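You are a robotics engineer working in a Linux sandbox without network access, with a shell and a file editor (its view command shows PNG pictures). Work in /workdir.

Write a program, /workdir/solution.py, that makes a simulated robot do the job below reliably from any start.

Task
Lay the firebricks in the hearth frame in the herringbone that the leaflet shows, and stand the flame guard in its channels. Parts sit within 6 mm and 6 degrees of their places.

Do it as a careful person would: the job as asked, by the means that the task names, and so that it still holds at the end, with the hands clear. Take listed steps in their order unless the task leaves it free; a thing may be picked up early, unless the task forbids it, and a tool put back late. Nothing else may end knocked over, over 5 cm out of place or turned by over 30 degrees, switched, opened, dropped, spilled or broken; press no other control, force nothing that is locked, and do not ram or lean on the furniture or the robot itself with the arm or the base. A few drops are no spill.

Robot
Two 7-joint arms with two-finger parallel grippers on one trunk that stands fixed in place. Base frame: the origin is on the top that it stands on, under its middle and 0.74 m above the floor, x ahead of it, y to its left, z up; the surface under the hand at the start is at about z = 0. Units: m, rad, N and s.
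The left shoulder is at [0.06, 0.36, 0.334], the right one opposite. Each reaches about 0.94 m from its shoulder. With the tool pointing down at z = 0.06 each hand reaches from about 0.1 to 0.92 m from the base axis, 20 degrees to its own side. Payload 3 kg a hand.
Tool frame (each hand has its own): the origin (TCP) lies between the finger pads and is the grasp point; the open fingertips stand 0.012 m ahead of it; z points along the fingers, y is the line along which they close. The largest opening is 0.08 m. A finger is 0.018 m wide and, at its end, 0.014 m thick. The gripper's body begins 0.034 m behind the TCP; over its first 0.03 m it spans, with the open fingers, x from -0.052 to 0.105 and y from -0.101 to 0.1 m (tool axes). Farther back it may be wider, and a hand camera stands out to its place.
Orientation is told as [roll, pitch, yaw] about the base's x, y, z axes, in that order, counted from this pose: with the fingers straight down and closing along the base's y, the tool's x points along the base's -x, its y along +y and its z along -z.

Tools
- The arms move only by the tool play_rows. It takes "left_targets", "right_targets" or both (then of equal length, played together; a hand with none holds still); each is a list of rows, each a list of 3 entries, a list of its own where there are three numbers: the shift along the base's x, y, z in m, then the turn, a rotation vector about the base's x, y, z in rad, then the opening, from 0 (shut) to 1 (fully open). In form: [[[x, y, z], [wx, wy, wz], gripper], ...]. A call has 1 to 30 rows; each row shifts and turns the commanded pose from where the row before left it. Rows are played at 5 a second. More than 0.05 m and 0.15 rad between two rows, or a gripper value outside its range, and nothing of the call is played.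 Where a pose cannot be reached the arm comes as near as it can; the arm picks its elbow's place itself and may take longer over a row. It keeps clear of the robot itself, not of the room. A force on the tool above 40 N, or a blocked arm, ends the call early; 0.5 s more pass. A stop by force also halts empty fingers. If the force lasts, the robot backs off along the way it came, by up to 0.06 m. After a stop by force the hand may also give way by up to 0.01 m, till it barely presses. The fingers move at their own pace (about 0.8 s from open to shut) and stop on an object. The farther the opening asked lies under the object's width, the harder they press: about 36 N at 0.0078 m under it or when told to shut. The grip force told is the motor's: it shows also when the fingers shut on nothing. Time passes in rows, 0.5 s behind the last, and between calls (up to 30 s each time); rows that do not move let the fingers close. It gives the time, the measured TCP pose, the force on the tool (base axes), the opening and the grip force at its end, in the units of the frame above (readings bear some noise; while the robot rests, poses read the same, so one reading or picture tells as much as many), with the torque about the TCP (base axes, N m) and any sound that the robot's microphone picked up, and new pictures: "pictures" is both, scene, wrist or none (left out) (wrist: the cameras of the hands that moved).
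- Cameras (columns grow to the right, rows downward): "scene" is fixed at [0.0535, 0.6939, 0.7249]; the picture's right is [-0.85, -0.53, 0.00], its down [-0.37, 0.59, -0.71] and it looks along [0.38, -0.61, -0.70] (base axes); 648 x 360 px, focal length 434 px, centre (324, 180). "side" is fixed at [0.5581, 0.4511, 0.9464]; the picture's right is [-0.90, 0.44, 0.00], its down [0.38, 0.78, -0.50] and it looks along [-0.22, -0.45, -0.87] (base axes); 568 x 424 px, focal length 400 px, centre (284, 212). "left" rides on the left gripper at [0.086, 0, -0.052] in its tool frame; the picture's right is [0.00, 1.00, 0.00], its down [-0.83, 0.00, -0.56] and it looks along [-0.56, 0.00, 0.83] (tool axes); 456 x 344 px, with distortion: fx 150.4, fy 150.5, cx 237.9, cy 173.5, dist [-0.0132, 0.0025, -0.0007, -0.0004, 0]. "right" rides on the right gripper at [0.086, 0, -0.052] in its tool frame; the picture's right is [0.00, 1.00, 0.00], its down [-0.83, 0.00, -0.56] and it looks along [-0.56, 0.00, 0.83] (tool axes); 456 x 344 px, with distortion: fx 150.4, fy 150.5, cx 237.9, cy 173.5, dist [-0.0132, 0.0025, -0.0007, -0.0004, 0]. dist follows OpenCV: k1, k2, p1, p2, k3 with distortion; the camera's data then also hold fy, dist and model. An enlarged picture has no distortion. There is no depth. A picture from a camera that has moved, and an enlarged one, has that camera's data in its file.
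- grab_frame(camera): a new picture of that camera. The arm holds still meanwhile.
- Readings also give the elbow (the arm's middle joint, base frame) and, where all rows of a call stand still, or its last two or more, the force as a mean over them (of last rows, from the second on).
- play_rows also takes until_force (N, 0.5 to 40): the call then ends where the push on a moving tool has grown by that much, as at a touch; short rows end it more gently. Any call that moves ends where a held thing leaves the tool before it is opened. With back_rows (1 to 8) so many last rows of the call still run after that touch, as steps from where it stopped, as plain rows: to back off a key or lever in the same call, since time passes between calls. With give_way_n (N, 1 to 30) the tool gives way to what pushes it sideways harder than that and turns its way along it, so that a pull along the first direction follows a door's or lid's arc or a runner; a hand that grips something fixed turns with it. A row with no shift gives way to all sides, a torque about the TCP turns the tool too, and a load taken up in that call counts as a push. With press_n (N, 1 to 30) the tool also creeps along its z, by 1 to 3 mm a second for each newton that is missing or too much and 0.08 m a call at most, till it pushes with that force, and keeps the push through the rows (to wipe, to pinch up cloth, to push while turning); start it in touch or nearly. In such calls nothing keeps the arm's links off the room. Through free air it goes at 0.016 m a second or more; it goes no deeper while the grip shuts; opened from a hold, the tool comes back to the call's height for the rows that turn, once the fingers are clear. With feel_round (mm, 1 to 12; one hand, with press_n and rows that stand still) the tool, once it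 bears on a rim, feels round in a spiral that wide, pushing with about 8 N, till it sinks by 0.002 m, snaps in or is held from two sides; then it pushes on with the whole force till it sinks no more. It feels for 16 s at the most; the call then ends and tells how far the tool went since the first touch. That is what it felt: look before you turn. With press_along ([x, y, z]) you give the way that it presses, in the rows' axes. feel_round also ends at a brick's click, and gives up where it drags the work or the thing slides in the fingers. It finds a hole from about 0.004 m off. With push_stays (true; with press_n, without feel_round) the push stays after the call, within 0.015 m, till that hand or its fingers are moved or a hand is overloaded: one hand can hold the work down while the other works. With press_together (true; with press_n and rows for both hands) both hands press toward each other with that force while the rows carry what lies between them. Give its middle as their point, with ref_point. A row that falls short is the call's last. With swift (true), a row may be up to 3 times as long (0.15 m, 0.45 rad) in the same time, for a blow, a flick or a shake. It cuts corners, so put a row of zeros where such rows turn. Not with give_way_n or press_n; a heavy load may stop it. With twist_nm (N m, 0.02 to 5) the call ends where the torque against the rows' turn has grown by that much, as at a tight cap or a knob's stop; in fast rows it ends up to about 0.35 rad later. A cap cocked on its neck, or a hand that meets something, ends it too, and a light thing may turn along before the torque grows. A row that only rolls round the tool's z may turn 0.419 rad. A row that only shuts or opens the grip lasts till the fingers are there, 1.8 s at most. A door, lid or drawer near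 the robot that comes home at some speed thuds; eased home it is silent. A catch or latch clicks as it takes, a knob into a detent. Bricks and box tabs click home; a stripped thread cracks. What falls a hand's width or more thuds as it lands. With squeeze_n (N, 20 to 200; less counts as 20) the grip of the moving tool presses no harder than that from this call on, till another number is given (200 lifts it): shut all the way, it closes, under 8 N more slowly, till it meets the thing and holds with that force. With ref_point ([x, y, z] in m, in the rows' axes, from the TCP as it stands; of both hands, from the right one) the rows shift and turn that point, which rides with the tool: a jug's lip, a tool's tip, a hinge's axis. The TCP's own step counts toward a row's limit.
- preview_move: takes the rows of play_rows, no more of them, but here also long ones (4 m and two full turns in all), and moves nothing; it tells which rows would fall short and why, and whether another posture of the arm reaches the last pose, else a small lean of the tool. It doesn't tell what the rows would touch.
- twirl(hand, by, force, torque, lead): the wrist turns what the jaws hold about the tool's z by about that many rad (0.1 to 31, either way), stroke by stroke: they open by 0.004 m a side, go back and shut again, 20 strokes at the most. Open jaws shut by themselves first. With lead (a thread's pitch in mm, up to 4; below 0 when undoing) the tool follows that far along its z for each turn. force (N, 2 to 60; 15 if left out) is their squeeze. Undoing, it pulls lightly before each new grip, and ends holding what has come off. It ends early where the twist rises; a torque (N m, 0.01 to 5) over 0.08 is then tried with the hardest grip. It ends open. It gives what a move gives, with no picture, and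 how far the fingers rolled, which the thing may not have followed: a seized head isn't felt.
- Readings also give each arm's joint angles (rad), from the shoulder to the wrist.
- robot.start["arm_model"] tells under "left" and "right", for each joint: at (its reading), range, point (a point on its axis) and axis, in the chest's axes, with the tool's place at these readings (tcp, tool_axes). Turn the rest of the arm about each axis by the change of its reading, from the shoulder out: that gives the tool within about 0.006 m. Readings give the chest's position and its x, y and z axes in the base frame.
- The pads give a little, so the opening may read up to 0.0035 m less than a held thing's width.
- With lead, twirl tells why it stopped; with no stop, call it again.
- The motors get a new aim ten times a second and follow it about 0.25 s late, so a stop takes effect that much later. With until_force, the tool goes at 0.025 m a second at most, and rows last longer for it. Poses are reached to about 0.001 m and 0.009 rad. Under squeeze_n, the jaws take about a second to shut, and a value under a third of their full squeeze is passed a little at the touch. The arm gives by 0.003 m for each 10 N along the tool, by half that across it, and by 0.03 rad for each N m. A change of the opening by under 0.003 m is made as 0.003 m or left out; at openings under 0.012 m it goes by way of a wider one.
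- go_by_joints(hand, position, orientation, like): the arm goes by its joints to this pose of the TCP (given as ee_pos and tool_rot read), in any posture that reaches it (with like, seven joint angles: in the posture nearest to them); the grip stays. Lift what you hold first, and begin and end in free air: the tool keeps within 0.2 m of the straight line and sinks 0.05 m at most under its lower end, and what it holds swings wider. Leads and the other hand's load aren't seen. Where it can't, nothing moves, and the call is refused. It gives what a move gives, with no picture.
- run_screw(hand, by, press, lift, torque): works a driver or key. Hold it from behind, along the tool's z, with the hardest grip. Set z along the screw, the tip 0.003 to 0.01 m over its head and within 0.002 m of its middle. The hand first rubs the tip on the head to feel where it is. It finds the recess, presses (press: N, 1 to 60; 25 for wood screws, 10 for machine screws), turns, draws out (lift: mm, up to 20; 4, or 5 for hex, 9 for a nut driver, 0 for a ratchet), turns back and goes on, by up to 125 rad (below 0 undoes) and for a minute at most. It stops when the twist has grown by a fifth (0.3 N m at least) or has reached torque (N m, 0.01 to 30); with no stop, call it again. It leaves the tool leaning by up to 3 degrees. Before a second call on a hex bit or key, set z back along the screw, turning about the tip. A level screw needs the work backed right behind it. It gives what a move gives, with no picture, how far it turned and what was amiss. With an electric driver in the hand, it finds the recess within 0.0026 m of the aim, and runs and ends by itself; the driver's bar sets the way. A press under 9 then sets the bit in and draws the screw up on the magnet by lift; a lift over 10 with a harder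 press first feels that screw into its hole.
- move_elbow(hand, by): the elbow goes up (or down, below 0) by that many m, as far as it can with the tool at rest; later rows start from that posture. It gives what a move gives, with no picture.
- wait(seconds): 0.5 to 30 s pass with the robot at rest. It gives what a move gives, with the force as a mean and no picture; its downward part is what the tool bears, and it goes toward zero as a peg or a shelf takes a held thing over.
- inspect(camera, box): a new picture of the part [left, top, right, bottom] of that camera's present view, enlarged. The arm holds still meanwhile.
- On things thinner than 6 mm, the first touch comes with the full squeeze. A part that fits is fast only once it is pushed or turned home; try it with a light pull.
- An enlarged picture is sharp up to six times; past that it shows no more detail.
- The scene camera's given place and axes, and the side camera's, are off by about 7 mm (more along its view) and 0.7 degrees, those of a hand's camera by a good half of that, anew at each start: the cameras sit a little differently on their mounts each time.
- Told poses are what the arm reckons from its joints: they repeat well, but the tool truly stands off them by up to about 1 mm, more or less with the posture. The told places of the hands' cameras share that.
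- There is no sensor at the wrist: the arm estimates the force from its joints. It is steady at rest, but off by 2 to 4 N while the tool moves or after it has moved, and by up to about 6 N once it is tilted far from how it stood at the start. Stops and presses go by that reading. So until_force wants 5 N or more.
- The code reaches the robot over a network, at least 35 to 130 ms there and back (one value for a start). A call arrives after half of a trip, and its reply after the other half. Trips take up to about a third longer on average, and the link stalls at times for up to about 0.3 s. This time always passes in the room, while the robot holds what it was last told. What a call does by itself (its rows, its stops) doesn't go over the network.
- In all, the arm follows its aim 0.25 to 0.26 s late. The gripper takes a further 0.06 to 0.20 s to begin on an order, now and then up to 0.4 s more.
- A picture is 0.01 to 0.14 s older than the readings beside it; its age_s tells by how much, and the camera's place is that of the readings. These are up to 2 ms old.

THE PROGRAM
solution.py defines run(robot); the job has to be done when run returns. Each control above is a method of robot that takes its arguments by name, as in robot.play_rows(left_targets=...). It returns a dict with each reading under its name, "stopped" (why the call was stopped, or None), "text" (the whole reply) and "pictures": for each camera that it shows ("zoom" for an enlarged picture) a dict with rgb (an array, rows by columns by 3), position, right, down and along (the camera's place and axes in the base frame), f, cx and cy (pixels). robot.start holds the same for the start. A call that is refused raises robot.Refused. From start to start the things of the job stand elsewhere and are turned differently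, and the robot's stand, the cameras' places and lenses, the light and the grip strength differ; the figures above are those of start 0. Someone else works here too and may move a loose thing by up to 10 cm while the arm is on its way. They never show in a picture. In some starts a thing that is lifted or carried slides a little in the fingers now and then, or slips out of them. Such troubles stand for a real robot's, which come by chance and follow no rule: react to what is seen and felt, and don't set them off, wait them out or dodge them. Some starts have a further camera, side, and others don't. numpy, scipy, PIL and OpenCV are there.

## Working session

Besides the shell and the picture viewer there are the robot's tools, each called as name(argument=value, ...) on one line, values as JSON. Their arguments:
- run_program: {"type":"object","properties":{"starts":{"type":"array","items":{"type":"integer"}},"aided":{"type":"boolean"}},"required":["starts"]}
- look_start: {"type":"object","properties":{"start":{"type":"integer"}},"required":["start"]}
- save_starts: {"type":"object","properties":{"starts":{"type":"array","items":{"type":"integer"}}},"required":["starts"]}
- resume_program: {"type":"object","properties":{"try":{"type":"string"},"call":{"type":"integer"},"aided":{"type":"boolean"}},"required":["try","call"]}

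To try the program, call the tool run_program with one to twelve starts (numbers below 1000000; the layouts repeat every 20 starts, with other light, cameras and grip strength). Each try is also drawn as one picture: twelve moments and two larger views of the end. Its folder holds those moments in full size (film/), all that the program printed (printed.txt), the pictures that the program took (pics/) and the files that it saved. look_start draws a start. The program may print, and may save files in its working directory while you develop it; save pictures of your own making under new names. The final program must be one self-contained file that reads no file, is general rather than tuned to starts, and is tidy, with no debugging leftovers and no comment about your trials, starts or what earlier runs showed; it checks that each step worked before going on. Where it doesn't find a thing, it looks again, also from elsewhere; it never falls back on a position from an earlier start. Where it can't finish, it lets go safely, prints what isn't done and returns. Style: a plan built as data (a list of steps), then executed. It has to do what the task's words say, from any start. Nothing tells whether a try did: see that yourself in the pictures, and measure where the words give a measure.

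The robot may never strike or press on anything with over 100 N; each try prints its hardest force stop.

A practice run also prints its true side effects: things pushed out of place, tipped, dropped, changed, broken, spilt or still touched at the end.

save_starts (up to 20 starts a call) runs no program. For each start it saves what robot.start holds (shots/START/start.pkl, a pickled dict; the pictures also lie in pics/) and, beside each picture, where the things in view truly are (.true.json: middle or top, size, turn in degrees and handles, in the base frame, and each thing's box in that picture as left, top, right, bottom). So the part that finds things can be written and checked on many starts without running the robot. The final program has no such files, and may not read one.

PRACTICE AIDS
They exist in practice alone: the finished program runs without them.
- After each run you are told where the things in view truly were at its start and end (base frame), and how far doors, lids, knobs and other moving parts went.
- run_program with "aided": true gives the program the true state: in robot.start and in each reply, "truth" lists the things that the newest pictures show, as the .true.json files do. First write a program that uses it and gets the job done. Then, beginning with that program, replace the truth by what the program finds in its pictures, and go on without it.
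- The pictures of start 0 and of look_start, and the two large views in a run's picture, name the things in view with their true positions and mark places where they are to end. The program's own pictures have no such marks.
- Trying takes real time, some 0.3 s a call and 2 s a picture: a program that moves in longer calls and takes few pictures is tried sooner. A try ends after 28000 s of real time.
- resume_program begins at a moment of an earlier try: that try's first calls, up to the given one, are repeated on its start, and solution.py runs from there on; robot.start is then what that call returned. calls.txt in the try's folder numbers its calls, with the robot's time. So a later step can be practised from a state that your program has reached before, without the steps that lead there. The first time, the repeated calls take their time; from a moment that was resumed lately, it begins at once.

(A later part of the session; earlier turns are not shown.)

```bash
cd /workdir && wc -l src/*.py && cat src/a_head.py src/b_geom.py src/c_arm.py src/d_things.py
```

```text
   23 src/a_head.py
  145 src/b_geom.py
  160 src/c_arm.py
  109 src/d_things.py
  206 src/e_view.py
  185 src/f_find.py
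  274 src/g_hand.py
  155 src/h_survey.py
  212 src/i_bricks.py
   70 src/k_run.py
 1539 total
"""Lays the firebricks in the hearth frame as the leaflet shows and stands the flame guard in its channels.

The job is a list of steps (see make_plan), which run() works through. All things are found with
the two hand cameras: a coarse search in a plan view, then a fit of their edges. Lengths are in
metres, angles in radians, and a pose is a 4 x 4 matrix in the base frame.
"""
import itertools
from collections.abc import Callable
from dataclasses import dataclass, field
from functools import partial

import cv2
import numpy as np
from scipy.spatial.transform import Rotation

HANDS = ("left", "right")
UP = np.array([0.0, 0.0, 1.0])


class Trouble(Exception):
    """A step did not work out."""


# ---------------------------------------------------------------------------------- geometry

def pose(position=(0, 0, 0), turn=(0, 0, 0)):
    """The pose with this position and rotation vector."""
    result = np.eye(4)
    result[:3, :3] = cv2.Rodrigues(np.array(turn, float))[0]
    result[:3, 3] = position
    return result


def flat_pose(x, y, z, yaw=0.0):
    return pose((x, y, z), (0, 0, yaw))


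def shifted(a, by):
    return pose(by) @ a


def raised(a, by):
    return shifted(a, by * UP)


def inverse(a):
    result = np.eye(4)
    result[:3, :3] = a[:3, :3].T
    result[:3, 3] = -a[:3, :3].T @ a[:3, 3]
    return result


def tidy(a):
    """The pose without the rounding errors that products pile up."""
    return pose(a[:3, 3], Rotation.from_matrix(a[:3, :3]).as_rotvec())


def apply(a, points):
    return np.asarray(points) @ a[:3, :3].T + a[:3, 3]


def turn_between(a, b):
    """The rotation vector, in base axes, that takes pose a to pose b."""
    return Rotation.from_matrix(b[:3, :3] @ a[:3, :3].T).as_rotvec()


def angle(a, b):
    return float(np.linalg.norm(turn_between(a, b)))


def distance(a, b):
    return float(np.linalg.norm(a[:3, 3] - b[:3, 3]))


def yaw_of(a):
    return float(np.arctan2(a[1, 0], a[0, 0]))


def tilt_of(a):
    return float(np.arccos(min(1.0, abs(a[2, 2]))))


def levelled(a):
    return flat_pose(*a[:3, 3], yaw_of(a))


def wrap(angle, period=2 * np.pi):
    return (angle + period / 2) % period - period / 2


def unit(v):
    return v / np.linalg.norm(v, axis=-1, keepdims=True)


FINGERS_DOWN = pose(turn=(0, np.pi, 0))
CORNERS = np.array(list(itertools.product((-1.0, 1.0), repeat=3)))
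FILLING = np.array(list(itertools.product(np.linspace(-1, 1, 9), np.linspace(-1, 1, 9), (-1.0, 1.0))))


def tool_pose(x, y, z, yaw=0.0, pitch=0.0):
    """A tool pose; a positive pitch turns the hand camera toward straight down."""
    return flat_pose(x, y, z, yaw) @ pose(turn=(0, pitch, 0)) @ FINGERS_DOWN


class Boxes:
    """A set of oriented boxes."""

    def __init__(self, poses=(), halves=()):
        self.poses = np.array(poses, float).reshape(-1, 4, 4)
        self.halves = np.array(halves, float).reshape(-1, 3)

    @classmethod
    def spanning(cls, *spans):
        """Boxes from spans (x0, x1, y0, y1, z0, z1)."""
        spans = np.array(spans, float).reshape(-1, 3, 2)
        return cls([pose(s.mean(1)) for s in spans], np.abs(spans[..., 1] - spans[..., 0]) / 2)

    def __len__(self):
        return len(self.poses)

    def __add__(self, other):
        return Boxes(np.concatenate([self.poses, other.poses]), np.concatenate([self.halves, other.halves]))

    def at(self, a):
        return Boxes(a @ self.poses, self.halves)

    def grown(self, by):
        return Boxes(self.poses, self.halves + by)

    def corners(self):
        return np.concatenate([apply(a, CORNERS * half) for a, half in zip(self.poses, self.halves)])

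    def local(self, points):
        """Points (..., 3) in the axes of each box: (..., box, 3)."""
        return np.einsum("...bi,bij->...bj", points[..., None, :] - self.poses[:, :3, 3], self.poses[:, :3, :3])

    def distance_to(self, points):
        """The signed distance from each point to the nearest box."""
        if not len(self):
            return np.ones(points.shape[:-1])
        over = np.abs(self.local(points)) - self.halves
        return (np.linalg.norm(np.maximum(over, 0), axis=-1) + np.minimum(over.max(-1), 0)).min(-1)

    def gap_to(self, other):
        """The smallest gap between the two sets along a separating axis; negative where they overlap."""
        if not len(self) or not len(other):
            return 1.0
        a, b = np.broadcast_arrays(self.poses[:, None, :3, :3].swapaxes(2, 3), other.poses[None, :, :3, :3].swapaxes(2, 3))
        crossed = np.cross(a[:, :, :, None], b[:, :, None]).reshape(len(self), len(other), 9, 3)
        axes = np.concatenate([a, b, crossed], 2)
        length = np.linalg.norm(axes, axis=-1)
        between = other.poses[None, :, :3, 3] - self.poses[:, None, :3, 3]
        gap = (np.abs(axes @ between[..., None]) - np.abs(axes @ a.swapaxes(2, 3)) @ self.halves[:, None, :, None]
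               - np.abs(axes @ b.swapaxes(2, 3)) @ other.halves[None, :, :, None])[..., 0]
        return float(np.where(length > 1e-3, gap / np.maximum(length, 1e-3), -1.0).max(-1).min())

    def hide(self, points, eye):
        """Which of the points are hidden from the eye by a box."""
        hidden = np.zeros(len(points), bool)
        for chunk in np.array_split(np.arange(len(points)), len(points) // 4000 + 1):
            start = self.local(eye)[..., None]
            way = self.poses[:, :3, :3].swapaxes(1, 2) @ (points[chunk] - eye).T + 1e-12
            low, high = (-self.halves[..., None] - start) / way, (self.halves[..., None] - start) / way
            enter, leave = np.minimum(low, high).max(1), np.maximum(low, high).min(1)
            hidden[chunk] = ((enter < leave) & (leave > 0) & (enter < 1)).any(0)
        return hidden


# ---------------------------------------------------------------------------------- the arms

FINGERTIP = 0.012
MAX_OPENING = 0.08
HAND_BODY = Boxes.spanning((-0.021, 0.021, -0.101, 0.101, -0.060, -0.034), (-0.031, 0.031, -0.103, 0.103, -0.105, -0.060),
                           (-0.052, -0.028, -0.022, 0.022, -0.090, -0.040), (0.030, 0.080, -0.012, 0.012, -0.105, -0.060),
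                           (0.072, 0.112, -0.022, 0.022, -0.088, -0.044))


def finger_boxes(opening):
    """The pads and the shanks of the fingers, in the tool frame."""
    y = opening / 2
    return Boxes.spanning(*[span for s in (-1, 1) for span in (
        (-0.009, 0.009, s * y, s * (y + 0.014), -0.009, FINGERTIP),
        (-0.011, 0.011, s * (y + 0.003), s * (y + 0.027), -0.034, -0.009))])


def spin(axis, angles):
    """Rotation matrices about one axis."""
    cross = np.cross(np.eye(3), axis)
    angles = np.asarray(angles)[..., None, None]
    return np.eye(3) + np.sin(angles) * cross + (1 - np.cos(angles)) * (cross @ cross)


def angle_about(axis, a, b):
    """The turn about the axis that takes vectors a to vectors b."""
    a, b = a - (a @ axis)[..., None] * axis, b - (b @ axis)[..., None] * axis
    return np.arctan2(np.cross(a, b) @ axis, (a * b).sum(-1))


def two_turns(first, second, a, b, sign):
    """Angles about two perpendicular axes with spin(first) spin(second) a = b; NaN where there are none."""
    rest = (a * a).sum(-1) - (b @ first) ** 2 - (a @ second) ** 2
    rest = sign * np.sqrt(np.where(rest >= 0, rest, np.nan))
    middle = (b @ first)[..., None] * first + (a @ second)[..., None] * second + rest[..., None] * np.cross(first, second)
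    return angle_about(first, middle, b), angle_about(second, a, middle)


class Arm:
    """Kinematics of one arm with a spherical shoulder, and its links as strings of balls."""

    def __init__(self, model, chest):
        self.rest = np.array(model["at"])
        self.low, self.high = np.array(model["range"]).T
        self.points = apply(chest, model["point"])
        self.axes = unit(np.array(model["axis"]) @ chest[:3, :3].T)
        tool = pose(model["tcp"])
        tool[:3, :3] = Rotation.from_matrix(np.array(model["tool_axes"]).T).as_matrix()
        self.tool = chest @ tool
        self.shoulder = self.points[0]
        self.links, self.centres, self.radii = self._balls()

    def _balls(self):
        shoulder, _, upper, elbow, wrist, _, flange = self.points
        axes, ahead = self.axes, self.tool[:3, 2]
        forearm = axes[4] * np.sign(axes[4] @ (wrist - elbow))
        root = wrist - forearm * (forearm @ (wrist - elbow))
        side = axes[5] * np.sign(axes[5, 1])
        head = flange + ahead * (ahead @ (wrist - flange))
        tcp, across, camera = self.tool[:3, 3], self.tool[:3, 1], self.tool[:3, 0]
        strings = [(0, shoulder - 0.30 * UP, shoulder - 0.22 * UP, 0.075, 3), (0, shoulder - 0.18 * UP, shoulder - 0.06 * UP, 0.062, 4),
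                   (1, shoulder - 0.07 * axes[1], shoulder + 0.07 * axes[1], 0.062, 3),
                   (2, shoulder + 0.25 * (upper - shoulder), shoulder + 0.8 * (upper - shoulder), 0.064, 4),
                   (3, elbow - 0.072 * axes[3], elbow + 0.072 * axes[3], 0.062, 3),
                   (4, root + 0.06 * forearm, root + 0.17 * forearm, 0.062, 3),
                   (5, root + 0.22 * forearm + 0.05 * side, wrist + 0.075 * side, 0.045, 4),
                   (6, wrist, head - 0.01 * ahead, 0.058, 3), (7, head + 0.05 * ahead, head + 0.085 * ahead, 0.052, 2),
                   (8, tcp - 0.068 * ahead - 0.075 * across, tcp - 0.068 * ahead + 0.075 * across, 0.04, 5),
                   (8, tcp - 0.066 * ahead - 0.03 * camera, tcp - 0.066 * ahead + 0.09 * camera, 0.03, 4),
                   (8, tcp - 0.008 * ahead - 0.04 * across, tcp - 0.008 * ahead + 0.04 * across, 0.02, 3)]
        balls = [(link, a + t * (b - a), radius) for link, a, b, radius, count in strings for t in np.linspace(0, 1, count)]
        return (np.array(column) for column in zip(*balls))

    def _motions(self, joints):
        """How each link has moved from the rest posture: (..., link, 4, 4)."""
        motion = np.broadcast_to(np.eye(4), joints.shape[:-1] + (4, 4))
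        motions = [motion]
        for k in range(7):
            step = np.array(motions[0])
            step[..., :3, :3] = spin(self.axes[k], joints[..., k] - self.rest[k])
            step[..., :3, 3] = self.points[k] - step[..., :3, :3] @ self.points[k]
            motion = motion @ step
            motions.append(motion)
        return np.stack(motions + [motion], -3)

    def forward(self, joints):
        return self._motions(np.asarray(joints))[..., 7, :, :] @ self.tool

    def balls(self, joints):
        motions = self._motions(np.asarray(joints))[..., self.links, :, :]
        return (motions[..., :3, :3] @ self.centres[..., None])[..., 0] + motions[..., :3, 3]

    def postures(self, target, margin=0.06):
        """The joint angles that reach the target: (branch, angle of the last joint, 7), NaN where none do."""
        axes, shoulder, elbow, wrist, flange = self.axes, *self.points[[0, 3, 4, 6]]
        last = np.linspace(self.low[6] + margin, self.high[6] - margin, 72) - self.rest[6]
        whole = target @ inverse(self.tool)
        undo = spin(axes[6], -last)
        turn = whole[:3, :3] @ undo
        reach = apply(whole, undo @ (wrist - flange) + flange) - shoulder
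        fore, back = (v - (v @ axes[3]) * axes[3] for v in (wrist - elbow, shoulder - elbow))
        cosine = (fore @ fore + back @ back - (reach ** 2).sum(-1)) / (2 * np.linalg.norm(fore) * np.linalg.norm(back))
        folded = angle_about(axes[3], fore, back)
        bend = folded - np.sign(folded) * np.arccos(np.where(np.abs(cosine) <= 1, cosine, np.nan))
        bent = spin(axes[3], bend)
        seen_from_forearm = (wrist - elbow) + (elbow - shoulder) @ bent
        seen_from_hand = (reach[:, None] @ turn)[:, 0]
        branches = []
        for wrist_sign, shoulder_sign in itertools.product((1, -1), repeat=2):
            fifth, sixth = two_turns(axes[4], axes[5], seen_from_hand, seen_from_forearm, wrist_sign)
            inner = turn @ spin(axes[5], -sixth) @ spin(axes[4], -fifth) @ bent.swapaxes(1, 2)
            first, second = two_turns(axes[0], axes[1], axes[2], inner @ axes[2], shoulder_sign)
            third = angle_about(axes[2], axes[1], spin(axes[1], -second) @ spin(axes[0], -first) @ inner @ axes[1])
            branches.append(np.stack([first, second, third, bend, fifth, sixth, last], -1))
        middle = (self.low + self.high) / 2
        joints = middle + wrap(np.array(branches) + self.rest - middle)
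        joints[~((joints >= self.low + margin - 1e-6) & (joints <= self.high - margin + 1e-6)).all(-1)] = np.nan
        return joints

    def track(self, joints, poses, margin=0.05):
        """The postures in which the arm would follow the poses with the least motion; None where a joint ends."""
        postures = []
        for target in poses:
            for _ in range(12):
                motions = self._motions(joints)
                tool = motions[7] @ self.tool
                miss = np.r_[target[:3, 3] - tool[:3, 3], 0.3 * turn_between(tool, target)]
                if np.linalg.norm(miss) < 0.0005:
                    break
                axes = (motions[:7, :3, :3] @ self.axes[..., None])[..., 0]
                points = (motions[:7, :3, :3] @ self.points[..., None])[..., 0] + motions[:7, :3, 3]
                effect = np.c_[np.cross(axes, tool[:3, 3] - points), 0.3 * axes].T
                for _ in range(2):
                    step = effect.T @ np.linalg.solve(effect @ effect.T + 2e-5 * np.eye(6), miss)
                    step *= min(1.0, 0.25 / np.abs(step).max())
                    effect[:, (joints + step < self.low + margin) | (joints + step > self.high - margin)] = 0
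                joints = joints + step
            else:
                return None
            postures.append(joints)
        return np.array(postures)

    def own_gap(self, joints, balls):
        """The gap between the arm's outer links and its own base and upper arm."""
        inner, outer = self.links <= 2, (self.links >= 5) & (self.links <= 7)
        gaps = (np.linalg.norm(balls[..., inner, None, :] - balls[..., None, outer, :], axis=-1)
                - self.radii[inner, None] - self.radii[outer]).min((-1, -2))
        tool = self.forward(joints)
        local = (balls[..., inner, :] - tool[..., None, :3, 3]) @ tool[..., :3, :3]
        return np.minimum(gaps, (HAND_BODY.distance_to(local) - self.radii[inner]).min(-1))

    def gap_to_balls(self, joints, balls, centres, radii):
        """The gap between this arm and the balls of the other one."""
        links = self.links <= 7
        gaps = (np.linalg.norm(balls[..., links, None, :] - centres, axis=-1) - self.radii[links, None] - radii).min((-1, -2))
        tool = self.forward(joints)
        local = (centres - tool[..., None, :3, 3]) @ tool[..., :3, :3]
        return np.minimum(gaps, (HAND_BODY.distance_to(local) - radii).min(-1))


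# ---------------------------------------------------------------------------------- the things

CELL, COLUMNS, ROWS = 0.050, 5, 4
BRICKS = {2: 8, 1: 4}                       # how many there are of each length in cells
HALF_HEIGHT = 0.011
BOARD_TOP = 0.008
INSIDE = np.array([0.126, 0.101])           # half the room within the frame's rim
FLOOR = 0.004                               # top of the frame's plate
SEAT = FLOOR + HALF_HEIGHT
POST_HEIGHT = 0.026
CHANNEL_Y = 0.115
POSTS = Boxes.spanning((-0.114, -0.098, -0.0053, 0.0053, 0, POST_HEIGHT), (0.098, 0.114, -0.0053, 0.0053, 0, POST_HEIGHT))
RIM = Boxes.spanning(*[span for s in (-1, 1) for x, y, more, z in ((0.126, 0.101, 0.003, (FLOOR, 0.013)), (0.128, 0.103, 0.002, (0.013, 0.016)))
                       for span in ((s * x, s * (x + more), -y - more, y + more, *z), (-x - more, x + more, s * y, s * (y + more), *z))])
FRAME = Boxes.spanning((-0.1295, 0.1295, -0.1045, 0.1225, 0, FLOOR)) + RIM + POSTS.at(pose((0, CHANNEL_Y, FLOOR)))
GUARD = Boxes.spanning((-0.110, 0.110, -0.0015, 0.0015, -0.030, 0.030))
GUARD_IN_POSTS = pose((0, 0, 0.030))
GUARD_IN_FRAME = pose((0, CHANNEL_Y, FLOOR)) @ GUARD_IN_POSTS
LEAFLET_LEAN = pose((0, 0, 0.003), (0, 0.53, 0))
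SHEET = Boxes.spanning((0, 0.002, -0.210, 0.210, 0, 0.300)).at(LEAFLET_LEAN)
LEAFLET = Boxes.spanning((-0.003, 0.05, -0.215, 0.215, 0, 0.305)).at(LEAFLET_LEAN)              # with its prop, and room to spare
PANEL = apply(LEAFLET_LEAN, [(0, y, z) for z in (0.025, 0.095) for y in (-0.1072, -0.195)])     # the plan of the hearth
TABLE = Boxes.spanning((-0.1, 1, -1, 1, -0.1, BOARD_TOP))
TRUNK = Boxes.spanning((-0.12, 0.085, -0.05, 0.05, 0, 0.2), (-0.04, 0.04, -0.04, 0.04, 0.2, 0.6))


@dataclass(eq=False)
class Body:
    """A rigid thing made of boxes. `finish` is "clay", "iron" or "mirror"; `match` and `seen` come from its last fit."""
    shape: Boxes
    pose: np.ndarray
    finish: str
    match: float = 0.0
    seen: int = 0

    @property
    def boxes(self):
        return self.shape.at(self.pose)

    @property
    def half(self):
        return self.shape.halves[0]

    @property
    def cells(self):
        return int(round(2 * self.half[0] / CELL))

    @property
    def position(self):
        return self.pose[:3, 3]


def new_brick(cells, at):
    return Body(Boxes([np.eye(4)], [(cells * CELL / 2 - 0.0005, CELL / 2 - 0.0005, HALF_HEIGHT)]), at, "clay")


def half_turns(body):
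    """The turns about its upright that leave a brick or the guard looking the same."""
    count = 4 if body.cells == 1 else 2
    return [flat_pose(0, 0, 0, 2 * np.pi * k / count) for k in range(count)]


def boxes_of(bodies):
    return sum((body.boxes for body in bodies), Boxes())


@dataclass(frozen=True)
class Place:
    """The cells of one brick. Seen with the channels at the back, columns count from the left and rows from the front."""
    column: int
    row: int
    columns: int
    rows: int

    @property
    def cells(self):
        return self.columns * self.rows

    @property
    def half(self):
        return np.array([self.columns, self.rows]) * CELL / 2

    @property
    def centre(self):
        return np.array([self.column - COLUMNS / 2, self.row - ROWS / 2]) * CELL + self.half

    @property
    def pose(self):
        return flat_pose(*self.centre, SEAT, np.pi / 2 * (self.rows > 1))

    def borders(self, other, axis, sign):
        """Whether the other place adjoins this one on that side."""
        apart, reach = other.centre - self.centre, self.half + other.half
        return abs(sign * apart[axis] - reach[axis]) < 0.001 and abs(apart[1 - axis]) < reach[1 - axis] - 0.001

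    def __str__(self):
        return f"the {'long' if self.cells == 2 else 'square'} brick at column {self.column + 1}, row {self.row + 1}"


def laying_order(places):
    """Row by row from the front, as in the leaflet; within a row away from the bricks that are already there."""
    order, rest = [], list(places)
    while rest:
        order.append(min(rest, key=lambda place: (
            place.row, *(not any(place.borders(other, 0, sign) for other in order) for sign in (-1, 1)), place.column)))
        rest.remove(order[-1])
    return order
```

```bash
cd /workdir && cat src/g_hand.py
```

```text
# ---------------------------------------------------------------------------------- moving the hands

@dataclass
class Scene:
    """What is known of the room and of the things in it. `laid` gives the brick at each filled place."""
    walls: Boxes = field(default_factory=Boxes)
    leaflet: Body = None
    frame: Body = None
    holders: Body = None
    guard: Body = None
    loose: list = field(default_factory=list)
    laid: dict = field(default_factory=dict)

    @property
    def room(self):
        return TABLE + TRUNK + self.walls + (LEAFLET.at(self.leaflet.pose) if self.leaflet else Boxes())

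    def things(self, *without):
        things = [self.frame, self.holders, self.guard, *self.loose, *self.laid.values()]
        return boxes_of(thing for thing in things if thing and thing not in without)

    def obstacles(self, *without):
        return self.room + self.things(*without)

    def hiders(self, *without):
        """What may stand in a camera's way."""
        return self.leaflet.boxes + self.things(*without)


def glide(a, b, step=0.04, long_way=False):
    """The poses of the rows that lead from a to b."""
    swing = wrap(yaw_of(b) - yaw_of(a))
    swing -= long_way * np.copysign(2 * np.pi, swing)
    lean = turn_between(a, flat_pose(0, 0, 0, -swing) @ b)
    count = int(max(distance(a, b) / step, (abs(swing) + np.linalg.norm(lean)) / 0.13)) + 1
    return [flat_pose(*(a[:3, 3] + t * (b[:3, 3] - a[:3, 3])), t * swing) @ pose(turn=t * lean) @ shifted(a, -a[:3, 3])
            for t in np.arange(1, count + 1) / count]


def hand_boxes(opening):
    return HAND_BODY + finger_boxes(opening)


class Hand:
    """One arm with its gripper and camera. `load` is the body that it holds, `held` that body's pose in the tool frame."""

    def __init__(self, robot, side, readings, scene):
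        self.robot, self.side, self.readings, self.scene = robot, side, readings, scene
        chest = pose(readings["chest position"])
        chest[:3, :3] = np.array(readings["chest axes"]).T
        self.arm = Arm(readings["arm_model"][side], chest)
        self.lens = readings["pictures"][side]
        self.cast = float(np.median(redness_of(self.lens["rgb"])))
        self.mount, self.stance = Correction(), Correction()
        self.rest = tool_pose(0.40, self.arm.shoulder[1], 0.45)
        self.resting = self.joints
        self.calibrated = False
        self.other = self.load = self.held = None
        self.gap = MAX_OPENING

    @property
    def pose(self):
        result = pose(self.readings[f"{self.side}_ee_pos"])
        result[:3, :3] = Rotation.from_euler("xyz", self.readings[f"{self.side}_tool_rot"]).as_matrix()
        return result @ FINGERS_DOWN

    @property
    def joints(self):
        return np.array(self.readings[f"{self.side}_joint angles"])

    @property
    def opening(self):
        return self.readings[f"{self.side}_opening"]

    @property
    def shell(self):
        """The hand and its load, in the tool frame."""
        return hand_boxes(max(self.gap, self.opening)) + (self.load.shape.at(self.held) if self.load else Boxes())

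    # ---- looking

    def look(self, points=None, margin=6):
        """A picture of all that the camera sees, or one enlarged to these points."""
        size = np.array(self.lens["rgb"].shape[1::-1])
        box = [0, 0, *size]
        if points is not None:
            local = apply(inverse(self.pose @ CAMERA @ self.mount.pose), points)
            pixels = self.lens["f"] * local[:, :2] / np.maximum(local[:, 2:], 0.01) + (self.lens["cx"], self.lens["cy"])
            low, high = (pixels.min(0) - margin).clip(0, size), (pixels.max(0) + margin).clip(0, size)
            half = size / 2 * np.clip(((high - low) / size).max(), 1 / 6, 1)
            middle = ((low + high) / 2).clip(half, size - half)
            box = [*(middle - half), *(middle + half)]
        picture = self.robot.inspect(camera=self.side, box=[int(round(v)) for v in box])["pictures"]["zoom"]
        return View(picture, self.cast, self.mount, self.stance, (finger_boxes(self.opening).grown(0.0015) + PALM).at(self.pose))

    def views(self, points):
        return [self.look(), self.look(points)]

    # ---- single moves

    def command(self, control, **arguments):
        reply = control(**arguments)
        self.readings.update(reply)
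        self.stance = Correction()
        if self.load:
            self.load.pose = self.pose @ self.held
        if reply["stopped"]:
            raise Trouble(f"the {self.side} hand was stopped: {reply['stopped']}")

    def rows(self, path):
        return {f"{self.side}_targets": [[(b[:3, 3] - a[:3, 3]).tolist(), turn_between(a, b).tolist(), self.gap / MAX_OPENING]
                                         for a, b in zip([self.pose] + path, path)]}

    def follow(self, path, **options):
        for first in range(0, len(path), 30):
            part = path[first:first + 30]
            self.command(self.robot.play_rows, **self.rows(part), **options)
            if distance(self.pose, part[-1]) > 0.006 or angle(self.pose, part[-1]) > 0.05:
                raise Trouble(f"the {self.side} arm fell short")

    def move(self, goal, step=0.02, **options):
        self.follow(glide(self.pose, goal, step) + [goal], **options)

    def settle(self, goal):
        """Takes out what is left of a move's error."""
        for _ in range(3):
            if distance(self.pose, goal) > 0.0003 or angle(self.pose, goal) > 0.003:
                self.move(goal, 0.005)

    def feel_to(self, goal, force=12):
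        """Moves slowly, so that a touch stops the hand gently."""
        self.move(goal, 0.003, until_force=force)

    def touch_down(self, lowest):
        """Lowers the hand until it, or what it holds, bears on something. Tells whether it did."""
        try:
            self.feel_to(lowest, 7)
        except Trouble:
            return True
        return False

    def open(self, gap):
        self.gap, self.load = gap, None
        self.follow([self.pose] * 2)

    def shut(self):
        self.gap = 0.0
        self.follow([self.pose] * 2)

    def hold(self, body):
        self.load, self.held = body, inverse(self.pose) @ body.pose

    # ---- postures and routes

    def slack(self, joints, others=None):
        """The room that postures have to spare toward the arm itself, the other arm and the room."""
        arm, balls = self.arm, self.arm.balls(joints)
        other = self.other.arm.balls(self.other.joints if others is None else others)
        outer = (arm.links >= 2) & (arm.links <= 7)
        return np.min([arm.own_gap(joints, balls) - 0.029, arm.gap_to_balls(joints, balls, other, self.other.arm.radii) - 0.03,
                       (self.scene.room.distance_to(balls[..., outer, :]) - arm.radii[outer]).min(-1) - 0.012], 0)

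    def strain(self, joints):
        """How awkward postures are: about 0.5 with the elbow up, 2 with the wrist turned over."""
        ends = np.minimum(joints - self.arm.low, self.arm.high - joints)
        return 0.3 * np.abs(joints[..., 2]) + 0.6 * np.abs(joints[..., 4]) + 2 * np.maximum(0.25 - ends, 0).sum(-1)

    def track(self, joints, path, others=None):
        """The postures along a path from these joints; None where the arm cannot follow it freely."""
        postures = self.arm.track(joints, path) if path else joints[None]
        return postures if postures is not None and self.slack(postures, others).min() > 0 else None

    def postures(self, goal, then=(), others=None):
        """Postures at the goal from which the arm can go on along `then`, the least awkward first."""
        joints = self.arm.postures(goal).reshape(-1, 7)
        joints = joints[~np.isnan(joints[:, 0])]
        tried = []
        for posture in joints[self.slack(joints, others) > 0] if len(joints) else ():
            tried.append((self.strain(posture), posture))
        last = None
        for _, posture in sorted(tried, key=lambda pair: pair[0])[:40]:
            if last is None or np.abs(posture - last).max() > 0.15:
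                last = posture
                if self.track(posture, list(then), others) is not None:
                    yield posture

    def effort(self, goal, then):
        """How awkward it is to be at the goal and go on along `then` while the other arm rests; infinite if it cannot be done."""
        posture = next(self.postures(goal, then, self.other.resting), None)
        return np.inf if posture is None else float(self.strain(posture))

    def allowed(self, path):
        """Asks the robot whether it can follow the path."""
        thinned = path[::-1 - len(path) // 30][::-1]
        return not path or "fall short" not in self.robot.preview_move(**self.rows(thinned))["text"]

    def routes(self, goal):
        """Paths to the goal, up, across and down, on which the hand and its load touch nothing; the lowest first."""
        start, shell, things = self.pose, self.shell, self.scene.obstacles(self.load)
        step = 0.025 if self.load else 0.04
        for height, detour, long_way in itertools.product((0.0, 0.075, 0.095, 0.125, 0.18, 0.32), (False, True), (False, True)):
            a, b = (raised(end, max(0.0, height - end[2, 3])) for end in (start, goal))
            across = glide(a, b, step, long_way)
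            if detour:
                middle = across[len(across) // 2]
                middle = shifted(middle, (0.37 - middle[0, 3], 0, 0))
                across = glide(a, middle, step) + glide(middle, b, step)
            if all(shell.at(tool).gap_to(things) > 0.009 for tool in across[::-1] + [a]):
                yield glide(start, a, 0.02) + [a] + across + [b] + glide(b, goal, 0.025)

    def sweeps(self, start, posture):
        """Ways in joint space between the postures, as lists of postures, on which nothing is touched."""
        shell, things = self.shell, self.scene.obstacles(self.load)
        for shoulder, elbow in ((0, 0), (0.15, 0.15), (0.1, 0.35), (0.4, 0.1), (0.4, 0.4), (0.3, 0.8), (0.8, 0.5)):
            lift = np.array([0, shoulder, 0, elbow, 0, 0, 0])
            stops = [start, *(start + t * (posture - start) - lift * min(1, 4 * t * (1 - t) + 0.25) for t in (0.25, 0.5, 0.75)), posture]
            sweep = np.concatenate([np.linspace(a, b, int(np.abs(b - a).max() / 0.06) + 2) for a, b in zip(stops, stops[1:])])
            if (((sweep > self.arm.low) & (sweep < self.arm.high)).all() and self.slack(sweep).min() > -0.005
                    and all(shell.at(tool).gap_to(things) > 0.012 for tool in self.arm.forward(sweep))):
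                yield stops[1:]

    def swing(self, stops):
        for posture in stops:
            tool = self.arm.forward(posture)
            orientation = Rotation.from_matrix((tool @ FINGERS_DOWN)[:3, :3]).as_euler("xyz")
            try:
                self.command(self.robot.go_by_joints, hand=self.side, position=tool[:3, 3].tolist(),
                             orientation=orientation.tolist(), like=posture.tolist())
            except self.robot.Refused as refusal:
                raise Trouble(f"the {self.side} arm cannot change its posture: {refusal}") from refusal

    def travel(self, choices):
        """Goes to one of the choices (goal, then), so that the arm can go on along `then`. Gives that choice's index."""
        best = [next(self.postures(*choice), None) for choice in choices]
        order = sorted((k for k, posture in enumerate(best) if posture is not None), key=lambda k: (
            2 * self.strain(best[k]) + 0.3 * abs(best[k][6] - self.joints[6])))
        for k in order:
            goal, then = choices[k]
            for path in itertools.islice(self.routes(goal), 8):
                postures = self.track(self.joints, path + list(then))
                if (postures is not None and self.strain(postures[len(path) - 1]) < self.strain(best[k]) + 0.6
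                        and self.allowed(path + list(then))):
                    self.follow(path)
                    return k
        for k, above, rise in itertools.product(order, (0.0, 0.03, 0.08), (0.0, 0.03)):
            goal, then = choices[k]
            climb = glide(self.pose, raised(self.pose, rise), 0.01) if rise else []
            descent = glide(raised(goal, above), goal, 0.02)
            start = self.arm.track(self.joints, [self.pose] + climb)
            if start is None or not self.allowed(climb):
                continue
            for posture in itertools.islice(self.postures(raised(goal, above), descent + list(then)), 4):
                stops = next(self.sweeps(start[-1], posture), None)
                if stops:
                    self.follow(climb)
                    self.swing(stops)
                    if self.allowed(descent + list(then)):
                        self.follow(descent)
                        return k
        raise Trouble(f"the {self.side} arm finds no way")

    def go(self, goal):
        self.travel([(goal, ())])

    @property
    def parked(self):
        return distance(self.pose, self.rest) < 0.01

    def park(self):
        if not self.parked:
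            self.go(self.rest)
            self.resting = self.joints
```

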